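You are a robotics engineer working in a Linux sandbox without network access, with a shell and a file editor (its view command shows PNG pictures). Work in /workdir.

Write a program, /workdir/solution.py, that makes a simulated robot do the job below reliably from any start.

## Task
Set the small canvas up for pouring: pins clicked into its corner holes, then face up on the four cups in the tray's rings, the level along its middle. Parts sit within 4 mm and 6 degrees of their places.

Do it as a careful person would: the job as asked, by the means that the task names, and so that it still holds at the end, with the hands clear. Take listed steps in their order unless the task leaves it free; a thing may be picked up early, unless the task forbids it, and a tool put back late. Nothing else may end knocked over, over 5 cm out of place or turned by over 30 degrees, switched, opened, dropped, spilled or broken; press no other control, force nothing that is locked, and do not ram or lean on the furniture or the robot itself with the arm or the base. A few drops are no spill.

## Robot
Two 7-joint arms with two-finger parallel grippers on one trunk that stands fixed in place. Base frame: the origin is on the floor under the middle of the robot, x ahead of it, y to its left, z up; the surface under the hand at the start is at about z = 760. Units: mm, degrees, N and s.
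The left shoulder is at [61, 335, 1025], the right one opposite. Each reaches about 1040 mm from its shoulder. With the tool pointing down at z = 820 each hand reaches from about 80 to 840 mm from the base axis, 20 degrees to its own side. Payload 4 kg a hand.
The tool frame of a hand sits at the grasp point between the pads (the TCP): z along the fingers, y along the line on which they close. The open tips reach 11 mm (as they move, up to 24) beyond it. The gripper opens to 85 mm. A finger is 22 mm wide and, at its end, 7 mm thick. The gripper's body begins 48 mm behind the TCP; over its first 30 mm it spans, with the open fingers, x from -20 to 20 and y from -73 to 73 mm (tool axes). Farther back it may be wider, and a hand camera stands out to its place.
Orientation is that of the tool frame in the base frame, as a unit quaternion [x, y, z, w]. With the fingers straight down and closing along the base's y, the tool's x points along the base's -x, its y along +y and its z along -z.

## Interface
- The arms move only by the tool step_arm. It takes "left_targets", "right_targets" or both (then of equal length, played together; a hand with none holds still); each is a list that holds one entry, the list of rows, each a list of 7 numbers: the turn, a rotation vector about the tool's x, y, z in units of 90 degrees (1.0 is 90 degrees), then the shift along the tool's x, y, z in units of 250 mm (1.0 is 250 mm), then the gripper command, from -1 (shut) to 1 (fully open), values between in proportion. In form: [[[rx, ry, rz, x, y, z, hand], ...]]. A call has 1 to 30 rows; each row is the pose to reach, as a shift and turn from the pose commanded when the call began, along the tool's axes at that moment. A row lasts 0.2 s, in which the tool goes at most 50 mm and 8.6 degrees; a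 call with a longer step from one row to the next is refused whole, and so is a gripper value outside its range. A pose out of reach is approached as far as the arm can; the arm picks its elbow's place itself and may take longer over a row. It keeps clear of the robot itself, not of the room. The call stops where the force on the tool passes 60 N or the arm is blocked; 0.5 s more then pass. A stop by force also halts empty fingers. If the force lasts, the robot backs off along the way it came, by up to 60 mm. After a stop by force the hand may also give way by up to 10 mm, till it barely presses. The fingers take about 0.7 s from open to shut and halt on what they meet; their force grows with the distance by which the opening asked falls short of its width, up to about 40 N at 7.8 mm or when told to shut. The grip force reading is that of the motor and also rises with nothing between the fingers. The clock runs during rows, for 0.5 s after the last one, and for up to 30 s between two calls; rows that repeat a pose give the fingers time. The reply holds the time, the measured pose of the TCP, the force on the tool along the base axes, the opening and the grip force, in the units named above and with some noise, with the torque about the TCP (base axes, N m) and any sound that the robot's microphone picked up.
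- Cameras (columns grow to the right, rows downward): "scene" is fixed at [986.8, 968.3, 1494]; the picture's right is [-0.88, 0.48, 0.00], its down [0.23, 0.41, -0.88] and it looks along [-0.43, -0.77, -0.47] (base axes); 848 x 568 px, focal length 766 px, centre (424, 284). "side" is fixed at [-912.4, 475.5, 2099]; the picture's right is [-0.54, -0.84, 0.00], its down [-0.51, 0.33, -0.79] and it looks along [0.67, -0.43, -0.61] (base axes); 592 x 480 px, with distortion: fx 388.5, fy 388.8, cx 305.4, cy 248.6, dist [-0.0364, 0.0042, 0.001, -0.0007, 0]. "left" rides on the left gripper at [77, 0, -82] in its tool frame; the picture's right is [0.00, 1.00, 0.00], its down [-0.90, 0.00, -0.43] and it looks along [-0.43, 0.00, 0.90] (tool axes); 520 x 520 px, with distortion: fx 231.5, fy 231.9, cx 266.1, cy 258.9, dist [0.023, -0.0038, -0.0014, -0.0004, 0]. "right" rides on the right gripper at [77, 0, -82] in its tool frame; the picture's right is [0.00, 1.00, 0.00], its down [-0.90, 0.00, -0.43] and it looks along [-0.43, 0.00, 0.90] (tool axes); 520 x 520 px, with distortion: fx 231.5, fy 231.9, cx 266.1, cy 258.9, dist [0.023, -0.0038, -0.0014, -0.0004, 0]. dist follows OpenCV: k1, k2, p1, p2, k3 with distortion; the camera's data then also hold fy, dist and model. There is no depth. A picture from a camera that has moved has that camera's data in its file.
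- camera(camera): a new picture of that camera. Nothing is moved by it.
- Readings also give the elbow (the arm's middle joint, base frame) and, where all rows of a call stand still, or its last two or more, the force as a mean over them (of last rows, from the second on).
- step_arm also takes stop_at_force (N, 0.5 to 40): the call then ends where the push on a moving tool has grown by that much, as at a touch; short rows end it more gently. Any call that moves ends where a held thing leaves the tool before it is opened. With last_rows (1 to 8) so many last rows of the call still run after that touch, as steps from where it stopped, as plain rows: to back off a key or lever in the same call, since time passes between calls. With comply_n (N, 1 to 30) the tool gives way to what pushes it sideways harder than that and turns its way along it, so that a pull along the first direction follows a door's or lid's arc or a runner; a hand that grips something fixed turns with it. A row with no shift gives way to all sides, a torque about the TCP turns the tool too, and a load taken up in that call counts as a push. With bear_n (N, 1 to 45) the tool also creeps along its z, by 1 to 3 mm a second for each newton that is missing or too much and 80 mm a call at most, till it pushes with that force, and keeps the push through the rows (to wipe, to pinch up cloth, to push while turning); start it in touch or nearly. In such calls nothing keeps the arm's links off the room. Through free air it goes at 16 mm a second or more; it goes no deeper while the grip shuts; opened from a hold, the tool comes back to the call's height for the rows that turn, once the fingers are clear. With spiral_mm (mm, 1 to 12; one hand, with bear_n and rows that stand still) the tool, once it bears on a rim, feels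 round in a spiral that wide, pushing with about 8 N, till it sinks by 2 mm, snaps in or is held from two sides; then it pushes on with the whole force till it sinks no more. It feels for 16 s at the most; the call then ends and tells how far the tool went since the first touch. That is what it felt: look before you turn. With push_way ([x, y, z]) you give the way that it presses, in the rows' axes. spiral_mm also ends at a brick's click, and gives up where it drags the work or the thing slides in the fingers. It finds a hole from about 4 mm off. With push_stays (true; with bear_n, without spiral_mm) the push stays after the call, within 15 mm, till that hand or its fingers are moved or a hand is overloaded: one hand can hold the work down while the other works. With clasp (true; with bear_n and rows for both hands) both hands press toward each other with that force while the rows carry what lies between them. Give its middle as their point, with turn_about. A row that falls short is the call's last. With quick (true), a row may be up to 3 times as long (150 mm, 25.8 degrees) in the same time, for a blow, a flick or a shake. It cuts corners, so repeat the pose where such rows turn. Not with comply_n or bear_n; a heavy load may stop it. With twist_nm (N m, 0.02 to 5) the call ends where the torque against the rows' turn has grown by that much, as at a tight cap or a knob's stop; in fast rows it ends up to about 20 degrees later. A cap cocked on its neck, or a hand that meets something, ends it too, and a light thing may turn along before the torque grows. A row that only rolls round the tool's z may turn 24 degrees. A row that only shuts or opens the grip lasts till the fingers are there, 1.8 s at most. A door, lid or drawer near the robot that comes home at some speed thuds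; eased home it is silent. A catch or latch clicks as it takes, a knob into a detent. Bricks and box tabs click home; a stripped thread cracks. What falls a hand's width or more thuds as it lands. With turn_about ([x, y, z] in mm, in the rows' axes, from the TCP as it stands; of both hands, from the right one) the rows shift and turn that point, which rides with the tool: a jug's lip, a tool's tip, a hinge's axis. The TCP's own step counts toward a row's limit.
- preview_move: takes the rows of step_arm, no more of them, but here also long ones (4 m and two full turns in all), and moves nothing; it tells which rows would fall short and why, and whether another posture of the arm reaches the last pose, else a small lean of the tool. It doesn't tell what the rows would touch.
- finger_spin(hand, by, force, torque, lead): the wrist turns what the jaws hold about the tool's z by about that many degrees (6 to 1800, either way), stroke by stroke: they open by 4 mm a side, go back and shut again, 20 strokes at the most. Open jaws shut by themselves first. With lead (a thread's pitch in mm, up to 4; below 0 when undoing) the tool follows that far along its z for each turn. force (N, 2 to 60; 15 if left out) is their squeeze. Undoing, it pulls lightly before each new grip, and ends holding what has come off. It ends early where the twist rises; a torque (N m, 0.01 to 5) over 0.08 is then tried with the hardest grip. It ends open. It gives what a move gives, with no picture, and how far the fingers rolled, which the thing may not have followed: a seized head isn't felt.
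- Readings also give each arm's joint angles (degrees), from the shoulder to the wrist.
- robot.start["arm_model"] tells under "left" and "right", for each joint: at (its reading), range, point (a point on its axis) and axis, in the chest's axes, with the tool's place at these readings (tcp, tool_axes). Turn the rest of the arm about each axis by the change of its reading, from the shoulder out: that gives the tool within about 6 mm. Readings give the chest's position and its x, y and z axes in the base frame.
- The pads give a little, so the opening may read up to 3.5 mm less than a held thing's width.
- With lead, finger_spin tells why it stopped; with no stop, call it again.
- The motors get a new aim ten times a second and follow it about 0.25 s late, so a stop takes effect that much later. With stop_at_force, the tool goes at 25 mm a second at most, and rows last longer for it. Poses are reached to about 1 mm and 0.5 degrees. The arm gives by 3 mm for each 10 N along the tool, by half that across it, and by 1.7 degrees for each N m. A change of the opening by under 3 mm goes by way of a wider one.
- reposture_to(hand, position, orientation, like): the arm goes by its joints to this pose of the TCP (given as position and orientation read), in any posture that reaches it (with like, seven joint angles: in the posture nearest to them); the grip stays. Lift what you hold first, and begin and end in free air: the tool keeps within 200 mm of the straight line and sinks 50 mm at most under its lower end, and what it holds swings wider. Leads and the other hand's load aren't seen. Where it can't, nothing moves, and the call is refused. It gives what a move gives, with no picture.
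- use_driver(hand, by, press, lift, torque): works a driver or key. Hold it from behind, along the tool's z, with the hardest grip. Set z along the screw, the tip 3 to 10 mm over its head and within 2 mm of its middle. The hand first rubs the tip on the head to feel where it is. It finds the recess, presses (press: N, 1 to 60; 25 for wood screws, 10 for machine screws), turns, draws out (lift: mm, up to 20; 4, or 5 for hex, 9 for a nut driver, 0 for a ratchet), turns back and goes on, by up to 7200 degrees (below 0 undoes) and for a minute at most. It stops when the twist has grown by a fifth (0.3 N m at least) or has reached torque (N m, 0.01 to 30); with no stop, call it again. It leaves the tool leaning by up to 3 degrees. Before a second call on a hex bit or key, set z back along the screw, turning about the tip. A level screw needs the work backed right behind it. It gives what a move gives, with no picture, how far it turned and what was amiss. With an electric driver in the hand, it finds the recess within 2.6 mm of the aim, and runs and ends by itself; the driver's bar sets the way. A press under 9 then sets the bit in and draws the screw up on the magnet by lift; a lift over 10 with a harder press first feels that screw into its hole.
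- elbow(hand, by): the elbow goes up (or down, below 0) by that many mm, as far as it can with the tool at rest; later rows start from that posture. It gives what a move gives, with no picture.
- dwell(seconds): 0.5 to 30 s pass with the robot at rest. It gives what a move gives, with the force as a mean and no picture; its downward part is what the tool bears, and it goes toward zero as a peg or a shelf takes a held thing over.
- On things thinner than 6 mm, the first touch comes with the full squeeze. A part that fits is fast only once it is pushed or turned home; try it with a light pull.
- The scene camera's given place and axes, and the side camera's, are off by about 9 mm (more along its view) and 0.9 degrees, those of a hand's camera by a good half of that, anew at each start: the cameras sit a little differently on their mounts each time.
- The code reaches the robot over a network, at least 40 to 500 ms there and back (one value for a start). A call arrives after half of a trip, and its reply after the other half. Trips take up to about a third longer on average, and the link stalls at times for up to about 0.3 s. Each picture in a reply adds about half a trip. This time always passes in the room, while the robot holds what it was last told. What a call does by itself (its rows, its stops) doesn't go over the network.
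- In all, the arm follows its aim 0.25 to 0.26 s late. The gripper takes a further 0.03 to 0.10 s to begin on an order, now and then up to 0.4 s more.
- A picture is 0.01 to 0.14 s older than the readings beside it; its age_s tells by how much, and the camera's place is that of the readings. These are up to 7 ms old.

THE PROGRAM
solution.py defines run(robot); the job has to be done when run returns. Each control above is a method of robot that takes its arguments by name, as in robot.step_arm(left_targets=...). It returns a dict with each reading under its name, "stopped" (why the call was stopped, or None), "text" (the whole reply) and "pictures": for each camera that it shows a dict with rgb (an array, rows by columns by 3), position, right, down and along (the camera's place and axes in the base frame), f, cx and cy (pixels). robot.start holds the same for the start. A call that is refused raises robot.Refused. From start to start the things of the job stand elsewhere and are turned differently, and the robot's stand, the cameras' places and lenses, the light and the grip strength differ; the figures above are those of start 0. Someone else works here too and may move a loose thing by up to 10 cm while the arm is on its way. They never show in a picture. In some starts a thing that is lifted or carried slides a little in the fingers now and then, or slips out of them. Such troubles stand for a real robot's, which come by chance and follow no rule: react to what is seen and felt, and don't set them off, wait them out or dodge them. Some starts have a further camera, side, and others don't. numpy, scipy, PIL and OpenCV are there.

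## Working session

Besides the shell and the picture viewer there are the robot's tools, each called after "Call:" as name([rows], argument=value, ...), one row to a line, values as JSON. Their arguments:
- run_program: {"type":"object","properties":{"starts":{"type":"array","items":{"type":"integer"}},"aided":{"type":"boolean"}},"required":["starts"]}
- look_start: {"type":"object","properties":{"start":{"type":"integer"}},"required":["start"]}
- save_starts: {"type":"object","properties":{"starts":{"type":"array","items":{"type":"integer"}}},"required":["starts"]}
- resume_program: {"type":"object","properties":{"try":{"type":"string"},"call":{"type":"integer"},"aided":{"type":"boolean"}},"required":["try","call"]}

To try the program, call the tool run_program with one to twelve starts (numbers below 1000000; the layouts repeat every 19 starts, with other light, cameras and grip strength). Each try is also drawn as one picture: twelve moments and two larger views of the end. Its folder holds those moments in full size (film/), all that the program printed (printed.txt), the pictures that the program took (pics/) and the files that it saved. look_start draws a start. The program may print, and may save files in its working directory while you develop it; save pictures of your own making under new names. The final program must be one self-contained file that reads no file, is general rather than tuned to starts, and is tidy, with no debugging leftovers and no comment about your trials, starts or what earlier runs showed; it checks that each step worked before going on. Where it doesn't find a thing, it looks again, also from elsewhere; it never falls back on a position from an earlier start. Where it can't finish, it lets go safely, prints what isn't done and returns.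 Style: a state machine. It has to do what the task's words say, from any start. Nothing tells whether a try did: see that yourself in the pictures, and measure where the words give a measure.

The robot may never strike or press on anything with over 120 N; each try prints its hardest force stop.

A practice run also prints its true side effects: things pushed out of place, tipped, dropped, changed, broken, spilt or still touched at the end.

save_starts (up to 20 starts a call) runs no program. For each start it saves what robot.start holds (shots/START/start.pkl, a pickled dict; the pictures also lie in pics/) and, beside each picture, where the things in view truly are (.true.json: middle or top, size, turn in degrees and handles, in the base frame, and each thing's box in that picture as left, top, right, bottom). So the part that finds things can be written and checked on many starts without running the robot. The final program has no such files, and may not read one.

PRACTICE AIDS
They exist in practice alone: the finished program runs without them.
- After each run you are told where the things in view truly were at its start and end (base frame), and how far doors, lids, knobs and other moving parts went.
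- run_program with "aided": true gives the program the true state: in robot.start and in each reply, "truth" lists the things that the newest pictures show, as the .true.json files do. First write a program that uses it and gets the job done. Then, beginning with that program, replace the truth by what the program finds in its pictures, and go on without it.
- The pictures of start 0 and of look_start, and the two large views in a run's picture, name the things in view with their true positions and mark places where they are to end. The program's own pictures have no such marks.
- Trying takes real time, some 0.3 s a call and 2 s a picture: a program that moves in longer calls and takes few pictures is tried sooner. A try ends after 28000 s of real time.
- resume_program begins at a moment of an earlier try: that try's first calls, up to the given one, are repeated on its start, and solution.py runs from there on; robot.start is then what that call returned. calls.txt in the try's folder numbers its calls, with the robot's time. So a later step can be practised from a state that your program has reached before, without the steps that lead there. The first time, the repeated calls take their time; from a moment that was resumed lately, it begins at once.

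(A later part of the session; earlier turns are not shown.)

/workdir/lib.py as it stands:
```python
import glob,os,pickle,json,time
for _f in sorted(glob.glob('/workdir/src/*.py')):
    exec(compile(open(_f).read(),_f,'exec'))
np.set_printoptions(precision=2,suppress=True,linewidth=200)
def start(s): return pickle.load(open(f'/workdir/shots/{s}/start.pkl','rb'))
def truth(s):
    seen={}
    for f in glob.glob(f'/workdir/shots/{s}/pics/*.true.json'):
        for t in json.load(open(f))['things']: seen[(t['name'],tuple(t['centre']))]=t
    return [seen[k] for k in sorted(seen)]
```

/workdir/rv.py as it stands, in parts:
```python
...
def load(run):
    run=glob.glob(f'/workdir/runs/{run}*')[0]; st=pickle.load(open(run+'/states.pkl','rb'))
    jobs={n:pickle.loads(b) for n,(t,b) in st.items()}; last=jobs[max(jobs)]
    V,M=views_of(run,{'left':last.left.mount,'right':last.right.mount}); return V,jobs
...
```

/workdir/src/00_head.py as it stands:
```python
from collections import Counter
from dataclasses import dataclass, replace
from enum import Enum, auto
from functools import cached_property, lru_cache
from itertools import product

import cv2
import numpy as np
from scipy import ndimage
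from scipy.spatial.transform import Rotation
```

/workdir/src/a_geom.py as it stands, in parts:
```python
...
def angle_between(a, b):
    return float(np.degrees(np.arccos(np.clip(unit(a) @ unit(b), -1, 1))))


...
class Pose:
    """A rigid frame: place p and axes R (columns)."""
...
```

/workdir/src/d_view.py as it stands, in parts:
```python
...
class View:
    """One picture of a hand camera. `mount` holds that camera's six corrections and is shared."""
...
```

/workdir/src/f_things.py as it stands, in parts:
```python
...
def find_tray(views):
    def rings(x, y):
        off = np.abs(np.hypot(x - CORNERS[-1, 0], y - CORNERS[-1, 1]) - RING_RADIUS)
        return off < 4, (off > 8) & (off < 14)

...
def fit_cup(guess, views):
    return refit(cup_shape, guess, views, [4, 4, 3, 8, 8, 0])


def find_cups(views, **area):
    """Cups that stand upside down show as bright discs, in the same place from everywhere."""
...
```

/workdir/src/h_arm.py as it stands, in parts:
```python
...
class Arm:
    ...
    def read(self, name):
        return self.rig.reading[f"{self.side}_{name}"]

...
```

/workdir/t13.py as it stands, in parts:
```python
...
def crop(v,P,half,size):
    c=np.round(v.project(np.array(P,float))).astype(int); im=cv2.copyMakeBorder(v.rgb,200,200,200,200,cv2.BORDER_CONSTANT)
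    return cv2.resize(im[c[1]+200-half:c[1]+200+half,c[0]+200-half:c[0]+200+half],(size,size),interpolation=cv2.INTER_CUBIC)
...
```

```bash
cd /workdir && cp solution.py dev_stub.py && cat > src/00_head.py.new <<'EOF'
"""Sets a small canvas up for pouring, as a state machine (see Job).

The left hand clicks the four pins into the corner holes of the canvas, which lies face down. The right hand
stands the cups in the tray's rings. The left hand then lifts the canvas and passes it to the right one, which
turns it face up and lays it on the cups. Last, the level is laid along the canvas's middle.

Everything is found with the hand cameras, by fitting the things' shapes to the pictures. Each step is checked by
sight or touch; after a setback the hands draw back, the table is surveyed again and the job goes on from there.
Units are mm, degrees and N.
"""

EOF
cat src/00_head.py >> src/00_head.py.new && mv src/00_head.py.new src/00_head.py
cat > build.py <<'EOF'
import glob,re
text=''
for f in sorted(glob.glob('/workdir/src/*.py')):
    s=open(f).read().strip('\n')
    text+=('\n\n' if f.endswith('a_geom.py') else '\n\n\n' if text else '')+s
open('/workdir/solution.py','w').write(text+'\n')
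print(len(text.splitlines()),'lines; longest',max(map(len,text.splitlines())))
EOF
python build.py && python -c "import solution" && (python -m pyflakes solution.py || true); cat dev.py; cat ev.py; cat st.sh lg.sh rv.py; nproc
```

```text
1938 lines; longest 131
"""Development harness: logs calls and pictures, never part of the solution."""
from lib import *
import lib,re
class Proxy:
    def __init__(s,robot,base=0):
        s._r=robot; s.start=robot.start; s.Refused=robot.Refused; s.n=base; s.last=robot.start; s.pics=[]; s.tag=''
        s.log=open('log.txt','w'); s.t0=time.time()
    def note(s,*a): print(*a,file=s.log,flush=True)
    def __getattr__(s,name):
        if name.startswith('_'): raise AttributeError(name)
        def f(**kw):
            try: r=getattr(s._r,name)(**kw)
            except s.Refused as e: s.note('REFUSED',name,e); raise
            s.n+=1
            if name=='camera':
                h=kw['camera']; p=r['pictures'][h]
                if h in('left','right'):
                    s.pics.append(dict({k:v for k,v in p.items() if k!='rgb'},hand=h,tcp=s.last[h+'_position'],width=s.last[h+'_gripper_width'],tag=s.tag,call=s.n,truth=r.get('truth'),
                        other={k:v for k,v in s.last.items() if k.endswith(('position','orientation','width'))}))
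                    pickle.dump(s.pics,open('views.pkl','wb'))
                s.note(s.n,'camera',h,'#%d'%(len(s.pics)-1),s.tag)
            elif name=='preview_move': s.note(s.n,name,r['text'][:200])
            else:
                s.last=r; h=kw.get('hand') or ('left' if 'left_targets' in kw else 'right')
                R=Rotation.from_quat(r[h+'_orientation']).as_matrix()
                extra={k:v for k,v in r.items() if not k.startswith(('left_','right_','chest')) and 'allow' not in k and k not in('truth','t','text','stopped','pictures') and not k.startswith('stopped')}
                rows=len(kw.get(h+'_targets',[[]])[0])
                s.note(s.n,name[:4],h[0],rows,'t%.0f'%r['t'],np.array(r[h+'_position']),'yaw%.0f z%.0f'%(azimuth(R[:,0]),angle_between(R[:,2],-UP)),'F',np.round(r.get(h+'_mean force',r[h+'_ft_force']),1),'w',r[h+'_gripper_width'],r[h+'_grasp_force'],
                    np.round(r[h+'_joint angles']).astype(int),re.sub(r'stopped in row|\(\w+ hand\)|; the commanded.*|the force on the tool changed by','',r['stopped'] or '')[:130],str(extra or '').replace('the left tool went since the first touch','went')[:200])
            return r
        return f
def views_of(run,mounts=None):
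    from PIL import Image
    P=pickle.load(open(f'{run}/views.pkl','rb'))
    files=sorted(f for f in glob.glob(f'{run}/pics/*.png') if f.endswith(('left.png','right.png')) and not os.path.basename(f).startswith('000'))
    mounts=mounts or {'left':np.zeros(6),'right':np.zeros(6)}
    V=[]
    for p,f in zip(P,files[-len(P):]):
        v=View(dict(p,rgb=np.array(Image.open(f).convert('RGB'))),p['tcp'],mounts[p['hand']],p['width']); v.tag=p['tag']; v.hand=p['hand']; v.file=f; v.meta=p; V.append(v)
    return V,mounts
def things(s,name): return [t for t in truth(s) if t['name']==name]
def which_layout(start_):
    b=np.array(start_['left_position']+start_['right_position'])
    return int(os.getcwd().split('start')[-1])%19
RUNS={1:'runs/011_start1',3:'runs/011_start3',**{s:f'runs/012_start{s}' for s in(0,2,5,6,9,12,17,18)}}
def tpose(t): return Pose(t['centre'],rot_z(t['yaw']))
"""events of runs: setbacks with the calls before, and true moves of things around them"""
import sys,glob,pickle,re,numpy as np
for d in sorted(glob.glob(f'/workdir/runs/{sys.argv[1]}*')):
    L=open(d+'/log.txt').read().split('\n'); V=pickle.load(open(d+'/views.pkl','rb')); n=0
    for i,l in enumerate(L):
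        m=re.match(r'(\d+) ',l)
        if m: n=int(m[1])
        if l.startswith('!!') and 'set up' not in l:
            print(d[14:],n,l[3:70])
            for x in [x for x in L[max(0,i-8):i] if 'camera' not in x and not x.startswith('==')][-2:]: print('     ',re.sub(r' +',' ',re.sub(r'\[[-\d ]+\] ?(?=\d|$| )','',x))[:150])
            def known(vs):
                out=[]
                for v in vs:
                    for t in v['truth'] or []:
                        if t['name'].split()[-1] in('pin','cup','canvas','level','tray') and not any(np.linalg.norm(np.subtract(t['centre'],o['centre']))<3 and t['name']==o['name'] for o in out): out.append(t)
                return out
            before=known([v for v in V if v['call']<n-(3 if 'moved' in l or 'longer' in l else 0)-4*('longer' in l)]); after=known([v for v in V if v['call']>n][:8])
            print('      new:',[(t['name'].split()[-1],[int(c) for c in t['centre']],t['tilt']) for t in after if not any(np.linalg.norm(np.subtract(t['centre'],o['centre']))<3 for o in before)])
#!/bin/bash
# states and setbacks of runs
for d in runs/$1*; do echo -n "$d: "; grep -E "^(==|!!)" $d/log.txt | grep -v CHOOSE | sed 's/ real.*//; s/^== //' | tr '\n' ';' | sed 's/PICK_/p/g; s/PLACE_/l/g; s/SEAT_/s/g; s/_CANVAS//g'; echo; done
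#!/bin/bash
# lg.sh RUN FROM TO : log lines between calls
awk -v a=$2 -v b=${3:-99999} '{ if ($1 ~ /^[0-9]+$/) n=$1; if (n>=a && n<=b) print }' runs/$1*/log.txt | sed 's/  */ /g; s/\[ /[/g; s/ \]/]/g' | cut -c1-${W:-230}
"""helpers to review a harness run"""
from t18 import *
import lib
def load(run):
    run=glob.glob(f'/workdir/runs/{run}*')[0]; st=pickle.load(open(run+'/states.pkl','rb'))
    jobs={n:pickle.loads(b) for n,(t,b) in st.items()}; last=jobs[max(jobs)]
    V,M=views_of(run,{'left':last.left.mount,'right':last.right.mount}); return V,jobs
def at(V,n): return next(v for v in V if v.meta['call']==n)
2
python3.13: No module named pyflakes
```

Call:
run_program(starts=[11,13,14,15,16,19])

```text
start 11: the program ran to its end; ended at 740 s after 395 calls; force stops 0; side effects: none; picture: runs/023_start11/film.png
truly, at the start (base frame, mm): drip tray middle [622.0, -86.0, 776.0], turned -91.0 degrees; riser cup middle [530.0, -268.0, 793.0], turned -6.0 degrees; riser cup middle [429.0, -134.0, 793.0], turned 111.0 degrees; riser cup middle [674.0, -489.0, 790.0], turned -85.0 degrees; riser cup middle [649.0, -386.0, 793.0], turned -13.0 degrees; small canvas middle [654.0, 186.0, 777.0], turned -91.0 degrees; pocket level middle [506.0, -377.0, 783.0], turned -176.0 degrees; giant push pin middle [536.0, 262.0, 777.0], turned -32.0 degrees; giant push pin middle [475.0, 48.0, 777.0], turned -11.0 degrees; giant push pin middle [462.0, 242.0, 777.0], turned -29.0 degrees; giant push pin middle [435.0, -34.0, 777.0], turned 54.0 degrees; cork block middle [493.0, 177.0, 776.0], turned -91.0 degrees; blue work board middle [587.0, -85.0, 764.0], turned -91.0 degrees
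truly, at the end (base frame, mm): drip tray middle [622.0, -86.0, 776.0], turned -91.0 degrees; riser cup middle [679.0, -172.0, 797.0], turned -6.0 degrees; riser cup middle [683.0, -2.0, 797.0], turned 111.0 degrees; riser cup middle [559.0, -170.0, 797.0], turned -84.0 degrees; riser cup middle [563.0, 1.0, 797.0], turned -13.0 degrees; small canvas middle [622.0, -86.0, 855.0], turned -91.0 degrees; pocket level middle [623.0, -85.0, 879.0], turned -92.0 degrees; giant push pin middle [684.0, -2.0, 839.0], turned 1.0 degrees; giant push pin middle [560.0, -170.0, 839.0], turned 141.0 degrees; giant push pin middle [680.0, -173.0, 839.0], turned 36.0 degrees; pour stand leaflet middle [591.0, 559.0, 893.0], turned -66.0 degrees; cork block middle [493.0, 177.0, 776.0], turned -91.0 degrees
truly, parts that move: dryer switch slides from 0 (shut) to 16 (open) mm: -0 at the start, -0 to -0 on the way, -0 at the end
The canvas is set up for pouring.

start 13: the program ran to its end; ended at 968 s after 470 calls; force stops 0; side effects: none; picture: runs/023_start13/film.png
truly, at the start (base frame, mm): drip tray middle [670.0, -100.0, 776.0], turned -90.0 degrees; riser cup middle [474.0, -343.0, 793.0], turned -99.0 degrees; riser cup middle [624.0, -501.0, 790.0], turned 137.0 degrees; riser cup middle [795.0, -297.0, 793.0], turned 18.0 degrees; riser cup middle [728.0, -474.0, 793.0], turned 91.0 degrees; small canvas middle [720.0, 193.0, 777.0], turned -123.0 degrees; pocket level middle [478.0, -221.0, 783.0], turned 84.0 degrees; giant push pin middle [442.0, -24.0, 769.0], turned -21.0 degrees; giant push pin middle [567.0, 235.0, 777.0], turned 162.0 degrees; giant push pin middle [499.0, -51.0, 777.0], turned 117.0 degrees; giant push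 pin middle [466.0, 95.0, 773.0], turned -67.0 degrees; cork block middle [535.0, 160.0, 776.0], turned -90.0 degrees; blue work board middle [635.0, -100.0, 764.0], turned -90.0 degrees; teal paint bottle middle [924.0, -8.0, 870.0], turned -91.0 degrees; gold paint bottle middle [923.0, -52.0, 870.0], turned -91.0 degrees; cream paint bottle middle [924.0, -97.0, 870.0], turned -91.0 degrees
truly, at the end (base frame, mm): drip tray middle [670.0, -100.0, 776.0], turned -90.0 degrees; riser cup middle [730.0, -185.0, 797.0], turned -99.0 degrees; riser cup middle [610.0, -186.0, 797.0], turned 136.0 degrees; riser cup middle [730.0, -15.0, 797.0], turned 17.0 degrees; riser cup middle [609.0, -14.0, 797.0], turned 91.0 degrees; small canvas middle [670.0, -100.0, 856.0], turned -90.0 degrees; pocket level middle [670.0, -100.0, 880.0], turned 90.0 degrees; giant push pin middle [730.0, -186.0, 839.0], turned 145.0 degrees; giant push pin middle [610.0, -186.0, 839.0], turned -7.0 degrees; giant push pin middle [610.0, -15.0, 840.0], turned 175.0 degrees; pour stand leaflet middle [637.0, 568.0, 893.0], turned -57.0 degrees; cork block middle [534.0, 160.0, 776.0], turned -89.0 degrees
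PRESS_PIN: the pin doesn't click home
PICK_PIN: the fingers don't get round the pin
The canvas is set up for pouring.

start 14: the program ran to its end; ended at 961 s after 485 calls; force stops 0; side effects: none; picture: runs/023_start14/film.png
truly, at the start (base frame, mm): drip tray middle [670.0, -50.0, 776.0], turned -90.0 degrees; riser cup middle [475.0, -173.0, 793.0], turned -30.0 degrees; riser cup middle [606.0, -446.0, 791.0], turned 34.0 degrees; riser cup middle [740.0, -265.0, 793.0], turned 50.0 degrees; riser cup middle [747.0, -441.0, 792.0], turned 87.0 degrees; small canvas middle [718.0, 250.0, 777.0], turned 118.0 degrees; pocket level middle [485.0, -321.0, 783.0], turned -107.0 degrees; giant push pin middle [495.0, 249.0, 777.0], turned 155.0 degrees; giant push pin middle [489.0, 48.0, 777.0], turned 88.0 degrees; giant push pin middle [490.0, 124.0, 777.0], turned 91.0 degrees; giant push pin middle [577.0, 261.0, 777.0], turned -33.0 degrees; cork block middle [535.0, 210.0, 776.0], turned -90.0 degrees; blue work board middle [635.0, -50.0, 764.0], turned -90.0 degrees
truly, at the end (base frame, mm): drip tray middle [670.0, -50.0, 776.0], turned -90.0 degrees; riser cup middle [730.0, -135.0, 797.0], turned -29.0 degrees; riser cup middle [705.0, -33.0, 797.0], turned -85.0 degrees; riser cup middle [772.0, 86.0, 808.0], turned -62.0 degrees; riser cup middle [610.0, 35.0, 797.0], turned 87.0 degrees; small canvas middle [715.0, 250.0, 777.0], turned 119.0 degrees; pocket level middle [485.0, -321.0, 783.0], turned -107.0 degrees; giant push pin middle [621.0, 295.0, 793.0], turned 41.0 degrees; giant push pin middle [704.0, 146.0, 793.0], turned 177.0 degrees; giant push pin middle [809.0, 204.0, 793.0], turned -144.0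 degrees; giant push pin middle [726.0, 354.0, 794.0], turned 148.0 degrees; pour stand leaflet middle [625.0, 620.0, 893.0], turned -60.0 degrees; cork block middle [535.0, 210.0, 776.0], turned -90.0 degrees
PICK_CUP: the cup has moved
PLACE_CUP: the tray is no longer where it was seen
PLACE_CUP: the tray is no longer where it was seen
PLACE_CUP: the tray is no longer where it was seen
PLACE_CUP: the tray is no longer where it was seen
PLACE_CUP: the cup has slipped out of the right hand
PICK_CUP: a cup isn't in sight
PICK_CUP: a cup isn't in sight
Not done: cups in the rings, canvas on the cups, level on the canvas

start 15: the program ran to its end; ended at 813 s after 387 calls; force stops 0; side effects: none; picture: runs/023_start15/film.png
truly, at the start (base frame, mm): drip tray middle [670.0, -50.0, 776.0], turned -90.0 degrees; riser cup middle [606.0, -304.0, 793.0], turned 49.0 degrees; riser cup middle [449.0, -249.0, 790.0], turned 27.0 degrees; riser cup middle [776.0, -251.0, 793.0], turned -153.0 degrees; riser cup middle [714.0, -362.0, 793.0], turned 65.0 degrees; small canvas middle [719.0, 223.0, 777.0], turned -165.0 degrees; pocket level middle [535.0, -310.0, 783.0], turned -86.0 degrees; giant push pin middle [479.0, 176.0, 777.0], turned 139.0 degrees; giant push pin middle [457.0, -71.0, 769.0], turned -166.0 degrees; giant push pin middle [492.0, 18.0, 777.0], turned -65.0 degrees; giant push pin middle [522.0, -133.0, 777.0], turned 177.0 degrees; cork block middle [535.0, 210.0, 776.0], turned -90.0 degrees; blue work board middle [635.0, -50.0, 764.0], turned -90.0 degrees; teal paint bottle middle [924.0, 42.0, 870.0], turned -91.0 degrees; gold paint bottle middle [923.0, -3.0, 870.0], turned -91.0 degrees; cream paint bottle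 middle [924.0, -47.0, 870.0], turned -91.0 degrees
truly, at the end (base frame, mm): drip tray middle [670.0, -50.0, 776.0], turned -90.0 degrees; riser cup middle [729.0, -136.0, 797.0], turned 50.0 degrees; riser cup middle [610.0, 37.0, 797.0], turned -5.0 degrees; riser cup middle [730.0, 35.0, 797.0], turned -138.0 degrees; riser cup middle [610.0, -136.0, 797.0], turned 66.0 degrees; small canvas middle [670.0, -50.0, 855.0], turned -90.0 degrees; pocket level middle [670.0, -49.0, 879.0], turned -90.0 degrees; cork block middle [535.0, 210.0, 776.0], turned -90.0 degrees; pour stand leaflet middle [631.0, 632.0, 893.0], turned -60.0 degrees
The canvas is set up for pouring.

start 16: the program ran to its end; ended at 867 s after 407 calls; force stops 0; side effects: none; picture: runs/023_start16/film.png
truly, at the start (base frame, mm): drip tray middle [620.0, 0.0, 776.0], turned -90.0 degrees; riser cup middle [406.0, -289.0, 791.0], turned 50.0 degrees; riser cup middle [538.0, -389.0, 792.0], turned 2.0 degrees; riser cup middle [628.0, -376.0, 793.0], turned -164.0 degrees; riser cup middle [722.0, -364.0, 793.0], turned 175.0 degrees; small canvas middle [645.0, 273.0, 777.0], turned -90.0 degrees; pocket level middle [532.0, -217.0, 783.0], turned -51.0 degrees; giant push pin middle [521.0, 314.0, 777.0], turned -162.0 degrees; giant push pin middle [550.0, 436.0, 769.0], turned -17.0 degrees; giant push pin middle [444.0, 327.0, 777.0], turned 79.0 degrees; giant push pin middle [445.0, 61.0, 777.0], turned -9.0 degrees; cork block middle [485.0, 260.0, 776.0], turned -90.0 degrees; blue work board middle [585.0, 0.0, 764.0], turned -90.0 degrees
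truly, at the end (base frame, mm): drip tray middle [620.0, 0.0, 776.0], turned -90.0 degrees; riser cup middle [680.0, 85.0, 797.0], turned -71.0 degrees; riser cup middle [559.0, -85.0, 797.0], turned 1.0 degrees; riser cup middle [680.0, -86.0, 797.0], turned -164.0 degrees; riser cup middle [560.0, 86.0, 797.0], turned 175.0 degrees; small canvas middle [618.0, 0.0, 855.0], turned -90.0 degrees; pocket level middle [618.0, 1.0, 879.0], turned -89.0 degrees; giant push pin middle [678.0, 86.0, 839.0], turned 15.0 degrees; giant push pin middle [558.0, 86.0, 839.0], turned 151.0 degrees; giant push pin middle [679.0, -85.0, 839.0], turned 19.0 degrees; giant push pin middle [559.0, -85.0, 839.0], turned 161.0 degrees; cork block middle [485.0, 260.0, 776.0], turned -90.0 degrees; pour stand leaflet middle [583.0, 681.0, 893.0], turned -59.0 degrees
The canvas is set up for pouring.

start 19: the program ran to its end; ended at 773 s after 370 calls; force stops 0; side effects: none; picture: runs/023_start19/film.png
truly, at the start (base frame, mm): drip tray middle [589.0, -98.0, 776.0], turned 84.0 degrees; riser cup middle [622.0, -312.0, 793.0], turned -63.0 degrees; riser cup middle [584.0, -428.0, 793.0], turned 99.0 degrees; riser cup middle [797.0, -166.0, 793.0], turned -78.0 degrees; riser cup middle [784.0, -298.0, 793.0], turned -71.0 degrees; small canvas middle [695.0, 173.0, 777.0], turned -90.0 degrees; pocket level middle [490.0, -362.0, 783.0], turned 114.0 degrees; giant push pin middle [477.0, 84.0, 777.0], turned -164.0 degrees; giant push pin middle [490.0, 131.0, 777.0], turned 60.0 degrees; giant push pin middle [568.0, 254.0, 777.0], turned 70.0 degrees; giant push pin middle [491.0, 247.0, 777.0], turned -179.0 degrees; cork block middle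 [535.0, 160.0, 776.0], turned -90.0 degrees; blue work board middle [635.0, -100.0, 764.0], turned -90.0 degrees; teal paint bottle middle [924.0, -8.0, 870.0], turned -91.0 degrees
truly, at the end (base frame, mm): drip tray middle [589.0, -98.0, 776.0], turned 84.0 degrees; riser cup middle [657.0, -20.0, 797.0], turned -63.0 degrees; riser cup middle [521.0, -178.0, 797.0], turned 100.0 degrees; riser cup middle [640.0, -189.0, 797.0], turned -78.0 degrees; riser cup middle [537.0, -7.0, 797.0], turned -71.0 degrees; small canvas middle [589.0, -98.0, 855.0], turned -95.0 degrees; pocket level middle [588.0, -99.0, 879.0], turned 85.0 degrees; giant push pin middle [537.0, -8.0, 839.0], turned 14.0 degrees; giant push pin middle [656.0, -19.0, 839.0], turned 34.0 degrees; giant push pin middle [521.0, -178.0, 839.0], turned 55.0 degrees; pour stand leaflet middle [625.0, 570.0, 893.0], turned -60.0 degrees; cork block middle [536.0, 159.0, 776.0], turned -89.0 degrees
The canvas is set up for pouring.
```

View /workdir/runs/023_start14/film.png

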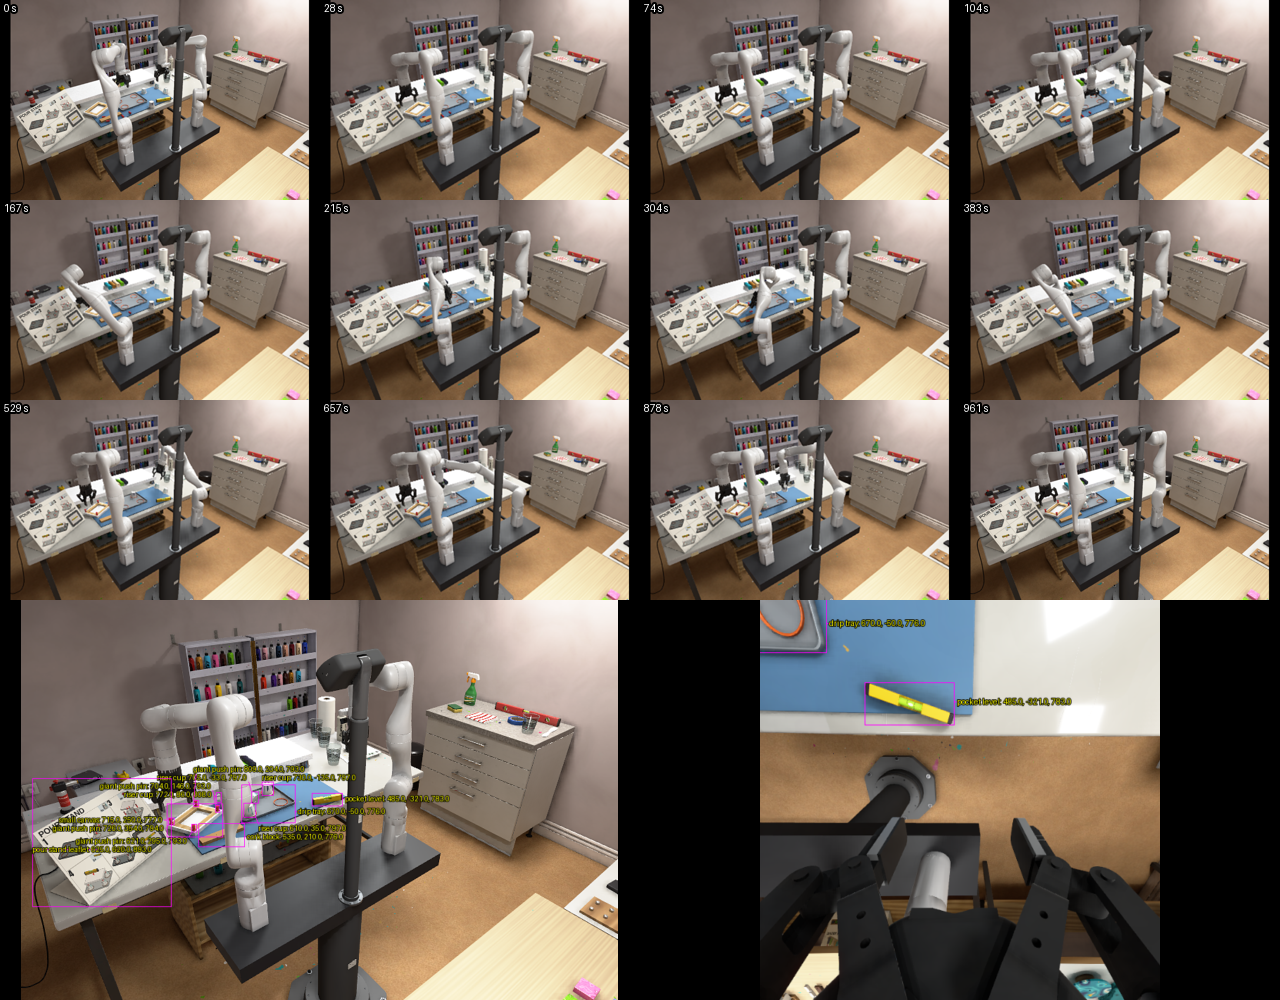

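```bash
cd /workdir; ls runs/023_start14 runs/023_start14/pics | tr '\n' ' ' | cut -c1-3000; echo; sed -n '235,300p' runs/023_start14/calls.txt | cut -c1-150; cat runs/023_start14/pics/$(ls runs/023_start14/pics | grep json | tail -1) | head -c 900
```

```text
runs/023_start14: calls.txt film film.png pics printed.txt solution.py  runs/023_start14/pics: 000_left.json 000_left.png 000_right.json 000_right.png 000_scene.json 000_scene.png 000_side.json 000_side.png 009_left.json 009_left.png 012_left.json 012_left.png 014_left.json 014_left.png 016_left.json 016_left.png 020_right.json 020_right.png 022_right.json 022_right.png 025_right.json 025_right.png 027_right.json 027_right.png 031_left.json 031_left.png 034_left.json 034_left.png 036_left.json 036_left.png 040_left.json 040_left.png 043_left.json 043_left.png 048_right.json 048_right.png 051_right.json 051_right.png 055_right.json 055_right.png 060_right.json 060_right.png 063_right.json 063_right.png 069_left.json 069_left.png 071_left.json 071_left.png 073_left.json 073_left.png 077_left.json 077_left.png 088_left.json 088_left.png 092_left.json 092_left.png 095_left.json 095_left.png 109_left.json 109_left.png 111_left.json 111_left.png 118_left.json 118_left.png 121_left.json 121_left.png 123_left.json 123_left.png 125_left.json 125_left.png 132_left.json 132_left.png 135_left.json 135_left.png 137_left.json 137_left.png 147_left.json 147_left.png 149_left.json 149_left.png 151_left.json 151_left.png 155_left.json 155_left.png 161_left.json 161_left.png 167_left.json 167_left.png 169_left.json 169_left.png 171_left.json 171_left.png 174_left.json 174_left.png 183_left.json 183_left.png 186_left.json 186_left.png 190_left.json 190_left.png 202_left.json 202_left.png 204_left.json 204_left.png 206_left.json 206_left.png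 210_left.json 210_left.png 220_left.json 220_left.png 225_left.json 225_left.png 227_left.json 227_left.png 229_left.json 229_left.png 231_left.json 231_left.png 240_left.json 240_left.png 242_left.json 242_left.png 245_left.json 245_left.png 258_right.json 258_right.png 260_right.json 260_right.png 264_right.json 264_right.png 270_right.json 270_right.png 278_right.json 278_right.png 280_right.json 280_right.png 282_right.json 282_right.png 284_right.json 284_right.png 287_right.json 287_right.png 294_right.json 294_right.png 301_right.json 301_right.png 303_right.json 303_right.png 305_right.json 305_right.png 307_right.json 307_right.png 311_right.json 311_right.png 319_right.json 319_right.png 328_right.json 328_right.png 330_right.json 330_right.png 332_right.json 332_right.png 334_right.json 334_right.png 336_right.json 336_right.png 343_left.json 343_left.png 345_left.json 345_left.png 347_left.json 347_left.png 350_left.json 350_left.png 353_right.json 353_right.png 355_right.json 355_right.png 357_right.json 357_right.png 359_right.json 359_right.png 362_right.json 362_right.png 364_right.json 364_right.png 367_right.json 367_right.png 379_right.json 379_right.png 387_left.json 387_left.png 389_left.json 389_left.png 391_left.json 391_left.png 393_left.json 393_left.png 396_right.json 396_right.png 398_right.json 398_right.png 400_right.json 400_right.png 402_right.json 402_right.png 407_right.json 407_right.png 414_lef

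235 470.5 s step_arm
236 472.0 s step_arm
237 473.4 s step_arm
238 474.7 s step_arm
239 476.7 s step_arm
240 476.9 s camera
241 481.6 s step_arm
242 481.8 s camera
243 484.6 s step_arm
244 484.7 s camera
245 486.9 s step_arm
246 487.1 s camera
247 491.9 s step_arm
248 496.4 s step_arm
249 496.5 s camera
250 498.8 s step_arm
251 500.3 s step_arm
252 502.0 s step_arm
253 503.0 s step_arm
254 507.2 s step_arm
255 507.4 s camera
256 508.8 s step_arm
257 509.9 s step_arm
258 511.2 s step_arm
259 512.7 s step_arm
260 513.9 s step_arm
261 516.1 s step_arm
262 516.3 s camera
263 519.9 s step_arm
264 520.0 s camera
265 522.9 s step_arm
266 523.1 s camera
267 525.6 s step_arm
268 525.8 s camera
269 529.1 s step_arm
270 532.0 s step_arm
271 532.1 s camera
272 534.4 s step_arm
273 535.8 s step_arm
274 536.9 s step_arm
275 538.5 s step_arm
276 539.7 s step_arm
277 543.7 s step_arm
278 547.6 s step_arm
279 547.8 s camera
280 549.4 s step_arm
281 550.5 s step_arm
282 551.5 s step_arm
283 553.0 s step_arm
284 554.4 s step_arm
285 555.7 s step_arm
286 557.5 s step_arm
287 557.7 s camera
288 561.1 s step_arm
289 561.3 s camera
290 564.9 s step_arm
291 565.0 s camera
292 567.4 s step_arm
293 567.6 s camera
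294 572.6 s step_arm
295 572.8 s camera
296 574.4 s step_arm
297 575.8 s step_arm
298 577.1 s step_arm
299 578.4 s step_arm
300 580.5 s step_arm
{"position": [531.6, -160.0, 1148.0], "right": [-0.0023, -1.0, -0.0002], "down": [-0.938, 0.0021, 0.3465], "along": [-0.3465, 0.0009, -0.938], "f": 231.5, "cx": 266.1, "cy": 258.9, "fy": 231.9, "dist": [0.023, -0.0038, -0.0014, -0.0004, 0], "model": "radial", "age_s": 0.049}
```

```bash
cd /workdir && cat > pm.py <<'EOF'
"""pm.py RUN FROM TO [cols] [scale]: montage of a run's own pictures by file number"""
import sys,glob,os
from PIL import Image,ImageDraw
run=glob.glob(f'/workdir/runs/{sys.argv[1]}*')[0]
sel=sys.argv[2]
fs=sorted(f for f in glob.glob(run+'/pics/*.png') if f.endswith(('left.png','right.png')))
num=lambda f:int(os.path.basename(f).split('_')[0])
if '-' in sel: a,b=map(int,sel.split('-')); fs=[f for f in fs if a<=num(f)<=b]
else: fs=[f for f in fs if num(f) in set(map(int,sel.split(',')))]
cols=int(sys.argv[3]) if len(sys.argv)>3 else 4; sc=float(sys.argv[4]) if len(sys.argv)>4 else 0.6
w=int(520*sc); h=int(400*sc); im=Image.new('RGB',(cols*w,-(-len(fs)//cols)*h))
for i,f in enumerate(fs):
    p=Image.open(f).convert('RGB').crop((0,0,520,400)).resize((w,h),Image.LANCZOS); ImageDraw.Draw(p).text((2,2),os.path.basename(f)[:-4],fill=(255,0,255)); im.paste(p,(i%cols*w,i//cols*h))
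im.save('/workdir/v/a.png'); print(len(fs),im.size)
EOF
ls runs/023_start14/pics | grep png | tail -62 | tr '\n' ' '; python pm.py 023_start14 367,379,407,414,438,445,470,476 4 0.7
```

```text
345_left.png 347_left.png 350_left.png 353_right.png 355_right.png 357_right.png 359_right.png 362_right.png 364_right.png 367_right.png 379_right.png 387_left.png 389_left.png 391_left.png 393_left.png 396_right.png 398_right.png 400_right.png 402_right.png 407_right.png 414_left.png 416_left.png 418_left.png 421_left.png 424_right.png 426_right.png 428_right.png 430_right.png 434_right.png 442_left.png 444_left.png 446_left.png 448_left.png 451_right.png 453_right.png 455_right.png 457_right.png 462_right.png 469_left.png 471_left.png 473_left.png 475_left.png 478_right.png 480_right.png 482_right.png 484_right.png 494_left.png 496_left.png 498_left.png 500_left.png 503_right.png 505_right.png 507_right.png 509_right.png 517_left.png 519_left.png 521_left.png 523_left.png 526_right.png 528_right.png 530_right.png 532_right.png 4 (1456, 280)
```

```bash
cd /workdir && python pm.py 023_start14 294,319,379,407,434,462,507,498 4 0.75
```

```text
8 (1560, 600)
```

View /workdir/v/a.png

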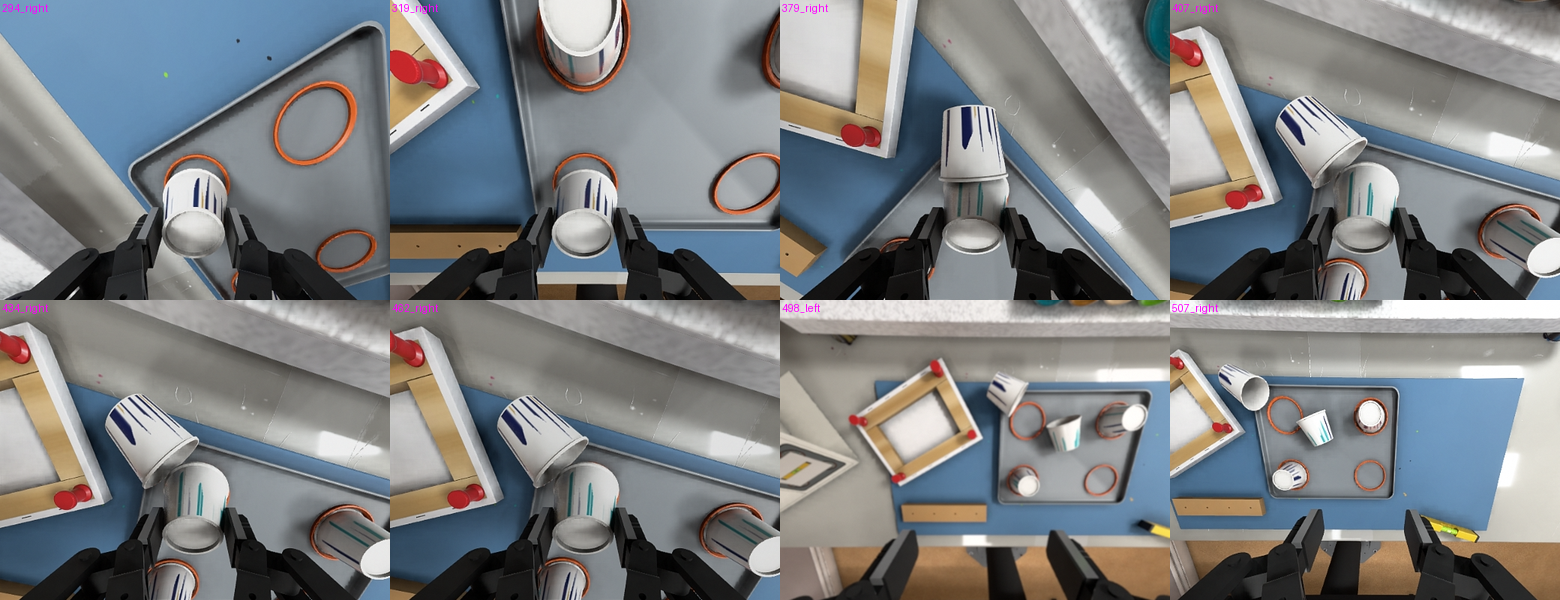

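```bash
cd /workdir && python pm.py 023_start14 328-379 5 0.6; for n in 319 328 330 332 334 336 353 355 357 359 362 364 367 379; do python -c "
import json;d=json.load(open('runs/023_start14/pics/${n}_right.json'));print($n,d['position'],d['along'])"; done
```

```text
17 (1560, 960)
319 [688.1, 33.2, 935.5] [-0.4359, 0.0064, -0.8999]
328 [631.1, 34.3, 1001.1] [-0.431, -0.0023, -0.9023]
330 [664.1, -56.3, 972.8] [-0.3888, 0.6689, -0.6337]
332 [608.9, -466.6, 993.2] [-0.0761, 0.4255, -0.9018]
334 [588.3, -549.8, 966.8] [0.1348, 0.7584, -0.6377]
336 [684.5, -469.7, 940.5] [-0.427, 0.1924, -0.8836]
353 [524.1, -358.0, 1146.1] [-0.3498, 0.0004, -0.9369]
355 [671.3, -354.8, 1150.4] [-0.303, -0.0025, -0.953]
357 [671.0, -106.0, 1150.4] [-0.2997, -0.0004, -0.9541]
359 [524.3, -106.6, 1148.1] [-0.3446, 0.0013, -0.9388]
362 [556.4, -488.4, 989.0] [-0.4314, 0.0012, -0.9022]
364 [616.3, -420.0, 962.3] [-0.5898, -0.4973, -0.6363]
367 [563.8, -436.3, 951.1] [-0.1348, -0.2325, -0.9632]
379 [772.1, 76.4, 947.9] [-0.19, -0.1831, -0.9645]
```

View /workdir/v/a.png

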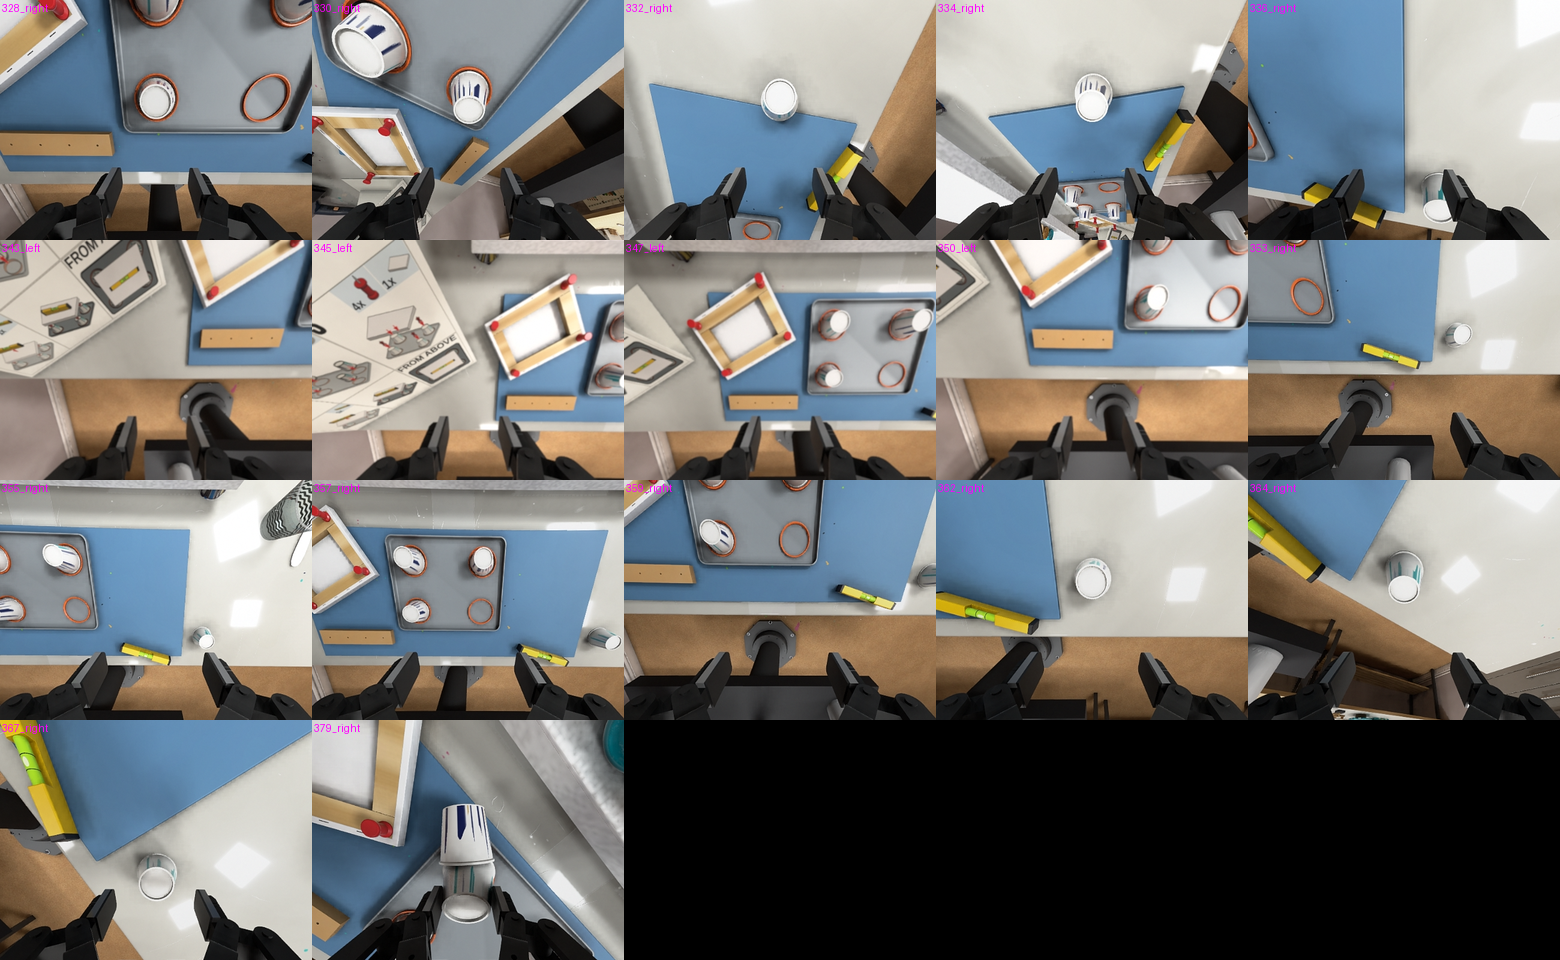

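```bash
cd /workdir && cat > uv.py <<'EOF'
"""views of a run without the harness"""
from lib import *
from PIL import Image
def uviews(run):
    run=glob.glob(f'/workdir/runs/{run}*')[0]; M={'left':np.zeros(6),'right':np.zeros(6)}; V={}
    for f in sorted(glob.glob(run+'/pics/*.png')):
        n,h=os.path.basename(f)[:-4].split('_')[:2]
        if h in M and int(n)>0:
            d=json.load(open(f[:-4]+'.json')); R=np.array([d['right'],d['down'],d['along']]).T@CAMERA_AXES.T
            v=View(dict(d,rgb=np.array(Image.open(f).convert('RGB'))),np.array(d['position'])-R@[77,0,-82],M[h],85); v.hand=h; V[int(n)]=v
    L=list(V.values()); tray=find_tray(L[:8])
    for vs in (L[8:13],L[13:18]): tray,s=fit(tray_shape,tray,vs,[10,10,0.2,0,0,4],(14,8,4,2,2),vs[0].mount)
    return V,tray
def span(V,a,b): return [v for n,v in V.items() if a<=n<=b]
EOF
cat > t37.py <<'EOF'
from uv import *
V,tray=uviews('023_start14'); print(tray.p,tray.yaw)
vs=span(V,343,359)
for c,s in find_cups(vs): print(c.p,round(angle_between(c.R[:,2],UP)),round(s,2))
print(fit_cup(Pose([730,35,797.5]),vs)[1], [round(fit_cup(Pose([730,35,797.5]),[v])[1],2) for v in vs])
EOF
python t37.py; cat t13.py; cat ed.py
```

```text
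[670.54 -50.9  775.72] 89.80082628500514
[ 731.26 -135.56  796.09] 1 0.68
[ 534.57 -487.88  786.12] 2 0.61
[610.66  35.74 795.08] 0 0.59
[730.57  36.05 792.95] 0 0.51
[ 811.17 -630.79  792.47] 24 0.32
[670.52 624.17 793.41] 9 0.24
[581.42 538.27 790.72] 32 0.18
[674.43 403.61 788.72] 7 0.18
[ 750.13 -622.36  792.71] 2 0.17
0.6014866828918457 [0.0, 0.61, 0.67, 0.82, 0.0, 0.99, 0.85, 0.0]
from dev import *
def crop(v,P,half,size):
    c=np.round(v.project(np.array(P,float))).astype(int); im=cv2.copyMakeBorder(v.rgb,200,200,200,200,cv2.BORDER_CONSTANT)
    return cv2.resize(im[c[1]+200-half:c[1]+200+half,c[0]+200-half:c[0]+200+half],(size,size),interpolation=cv2.INTER_CUBIC)
def sheet(ims,n,name='v/a.png'):
    ims=list(ims)
    while len(ims)%n: ims.append(ims[0]*0)
    cv2.imwrite(name,np.vstack([np.hstack(ims[i:i+n]) for i in range(0,len(ims),n)])[...,::-1])
if __name__=='__main__':
    ims=[]
    for s,tag,name,half in((3,'level0','pocket level',105),(18,'level0','pocket level',105),(18,'canvas0','small canvas',135)):
        V,M=views_of(RUNS[s]); ims+=[crop(v,things(s,name)[0]['centre'],half,400) for v in V if v.tag==tag]
    P=[]
    for s,k in((9,2),(9,0),(6,0),(17,0)):
        V,M=views_of(RUNS[s]); P+=[crop(v,things(s,'giant push pin')[k]['centre'],40,200) for v in V if v.tag==f'pin{k}']
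    ims+=[np.vstack([np.hstack(P[i:i+2]),np.hstack(P[i+2:i+4])]) for i in(0,4)]
    sheet(ims,4)
def overlay(v,shape,P,half,size,reach=3,centre=None):
    ctr=P.p if centre is None else centre
    im=crop(v,ctr,half,size); c=np.round(v.project(ctr)); k=size/2/half
    pts,n,px,w=trace(v,shape,P,reach); m=v.project(P.out(pts))
    f=lambda p:tuple(int(x) for x in np.round(((p-c+half+.5)*k-.5)*16))
    for a,b,ww in zip(m,px,w):
        cv2.circle(im,f(b),20,(255,0,255) if ww>.5 else (0,0,0),-1,shift=4); cv2.circle(im,f(a),14,(0,255,0),-1,shift=4)
    return im
class F:
    def __init__(s,n):
        import glob; s.p=glob.glob(f'/workdir/src/{n}*')[0]; s.s=open(s.p).read()
    def r(s,a,b,n=1):
        assert a in s.s,('missing',a[:70]); assert n!=1 or s.s.count(a)==1,('many',a[:70]); s.s=s.s.replace(a,b); return s
    def b(s,a,b,new):
        i=s.s.index(a); j=s.s.index(b,i) if b else len(s.s); s.s=s.s[:i]+new+s.s[j:]; return s
    def __enter__(s): return s
    def __exit__(s,t,*a):
        if t is None: open(s.p,'w').write(s.s)
```

```bash
cd /workdir && cat > t38.py <<'EOF'
from uv import *
import sys
def surveys(V):
    L=list(V.items()); out=[]; i=0
    while i<len(L):
        j=i
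        while j<len(L) and abs(L[j][1].tool.p[2]-1060)<4: j+=1
        if j-i>=4: out.append(L[i:j])
        i=max(j,i+1)
    return out
if __name__=='__main__':
  for run in sorted(glob.glob('runs/02[123]*'))[int(sys.argv[1])::2]:
    V,tray=uviews(run[5:])
    for S in surveys(V)[:3]:
        vs=[v for n,v in S]; print(run[5:],S[0][0],len(vs),[round(s,2) for c,s in find_cups(vs)[:6]],flush=True)
EOF
(python t38.py 0 > /tmp/a0 & python t38.py 1 > /tmp/a1; wait; sort /tmp/a0 /tmp/a1); ls runs/023_start13/pics | grep png | tr '\n' ' ' | sed 's/_left.png/l/g; s/_right.png/r/g'
```

```text
021_start1 403 8 [0.25, 0.25, 0.22, 0.18, 0.17, 0.15]
021_start1 431 8 [0.25, 0.23, 0.22, 0.17, 0.16, 0.15]
021_start1 9 8 [1.0, 0.96, 0.94, 0.89, 0.25, 0.2]
021_start3 176 52 [0.88, 0.86, 0.78, 0.75, 0.3, 0.24]
021_start3 8 8 [0.89, 0.89, 0.78, 0.71, 0.46, 0.21]
021_start5 11 8 [0.92, 0.91, 0.88, 0.86, 0.35, 0.25]
021_start5 215 8 [0.92, 0.9, 0.86, 0.84, 0.3, 0.25]
021_start5 246 8 [0.91, 0.89, 0.87, 0.76, 0.3, 0.23]
021_start6 9 8 [0.93, 0.84, 0.77, 0.75, 0.25, 0.19]
022_start10 240 8 [0.96, 0.93, 0.93, 0.83, 0.22, 0.19]
022_start10 306 8 [0.96, 0.95, 0.87, 0.66, 0.26, 0.2]
022_start10 8 8 [0.96, 0.95, 0.91, 0.87, 0.23, 0.19]
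022_start3 118 8 [0.85, 0.83, 0.8, 0.73, 0.3, 0.16]
022_start3 376 8 [0.69, 0.66, 0.64, 0.61, 0.31, 0.22]
022_start3 8 8 [0.88, 0.85, 0.81, 0.72, 0.43, 0.23]
022_start5 11 8 [0.79, 0.78, 0.77, 0.75, 0.32, 0.27]
022_start7 9 8 [0.99, 0.84, 0.84, 0.81, 0.4, 0.17]
022_start8 21 4 [0.96, 0.95, 0.94, 0.94, 0.21, 0.18]
022_start8 217 8 [0.98, 0.93, 0.91, 0.86, 0.25, 0.18]
022_start9 342 8 [0.96, 0.91, 0.62, 0.59, 0.18, 0.17]
022_start9 9 8 [0.96, 0.95, 0.94, 0.9, 0.22, 0.19]
023_start11 8 8 [0.93, 0.92, 0.89, 0.8, 0.23, 0.19]
023_start13 195 8 [0.96, 0.94, 0.78, 0.74, 0.08]
023_start13 249 8 [0.91, 0.9, 0.75, 0.75, 0.23, 0.2]
023_start13 8 8 [0.94, 0.94, 0.83, 0.73, 0.17, 0.13]
023_start14 343 8 [0.68, 0.61, 0.59, 0.51, 0.32, 0.24]
023_start14 387 8 [0.65, 0.63, 0.24, 0.21, 0.18, 0.16]
023_start14 9 8 [0.94, 0.92, 0.88, 0.78, 0.22, 0.18]
023_start15 10 7 [0.94, 0.92, 0.91, 0.9, 0.29, 0.15]
023_start16 8 8 [0.83, 0.83, 0.78, 0.75, 0.29, 0.18]
023_start19 8 8 [0.98, 0.95, 0.93, 0.8, 0.19, 0.18]
000l 000r 000_scene.png 000_side.png 008l 010l 013l 015l 019r 021r 024r 026r 030l 034l 037l 041l 045l 049r 052r 054r 060r 063r 067l 069l 071l 074l 082l 086l 091l 102l 105l 113l 116l 118l 123l 131l 133l 135l 147l 149l 151l 153l 160l 162l 165l 176l 179l 185l 188l 195l 197l 199l 202l 205r 207r 209r 211r 215l 217l 224l 227l 229l 231l 233l 235l 249l 251l 253l 256l 259r 261r 263r 265r 269l 271l 273l 275l 284l 289l 291l 293l 296l 306l 308l 310l 325r 327r 329r 339r 348r 350r 352r 354r 359r 369r 376r 379r 381r 383r 386r 394r 401r 403r 405r 407r 410r 419r 425r 427r 431l 433l 436l 445l 459l 462l 465l 468l 478l 481l 483l 486r 488r 491r 502r 513l 515l 517l 
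```

```bash
cd /workdir && python pm.py 023_start13 162,165,176,179,185,188,215,217,224,227,229,231,233,235,269,271,273,275,284,289 5 0.6; sed -n '150,235p' runs/023_start13/calls.txt | awk '{printf "%s:%s%s ",$1,$2,substr($4,1,1)}'
```

```text
20 (1560, 960)
150:333.9s 151:336.0s 152:337.4s 153:340.2s 154:340.4c 155:345.3s 156:345.5c 157:347.4s 158:348.7s 159:350.0s 160:354.0s 161:355.3s 162:356.8s 163:357.0c 164:359.0s 165:359.2c 166:361.6s 167:361.8c 168:363.9s 169:364.1c 170:366.3s 171:368.2s 172:368.4c 173:370.4s 174:370.8c 175:373.8s 176:374.0c 177:376.6s 178:376.8c 179:379.5s 180:389.7s 181:389.9c 182:394.7s 183:394.9c 184:399.1s 185:402.4s 186:403.5s 187:405.6s 188:406.9s 189:409.7s 190:409.9c 191:414.8s 192:415.0c 193:420.0s 194:420.2c 195:423.4s 196:423.6c 197:427.5s 198:427.7c 199:435.9s 200:436.1c 201:438.4s 202:439.6s 203:440.7s 204:441.8s 205:442.9s 206:444.4s 207:445.9s 208:447.2s 209:448.5s 210:453.3s 211:454.6s 212:456.3s 213:456.5c 214:458.5s 215:458.7c 216:461.2s 217:461.4c 218:463.4s 219:463.6c 220:466.4s 221:467.9s 222:468.1c 223:470.3s 224:470.5c 225:473.7s 226:473.9c 227:476.8s 228:477.0c 229:479.3s 230:494.0s 231:494.2c 232:497.7s 233:497.9c 234:501.7s 235:501.9c 
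```

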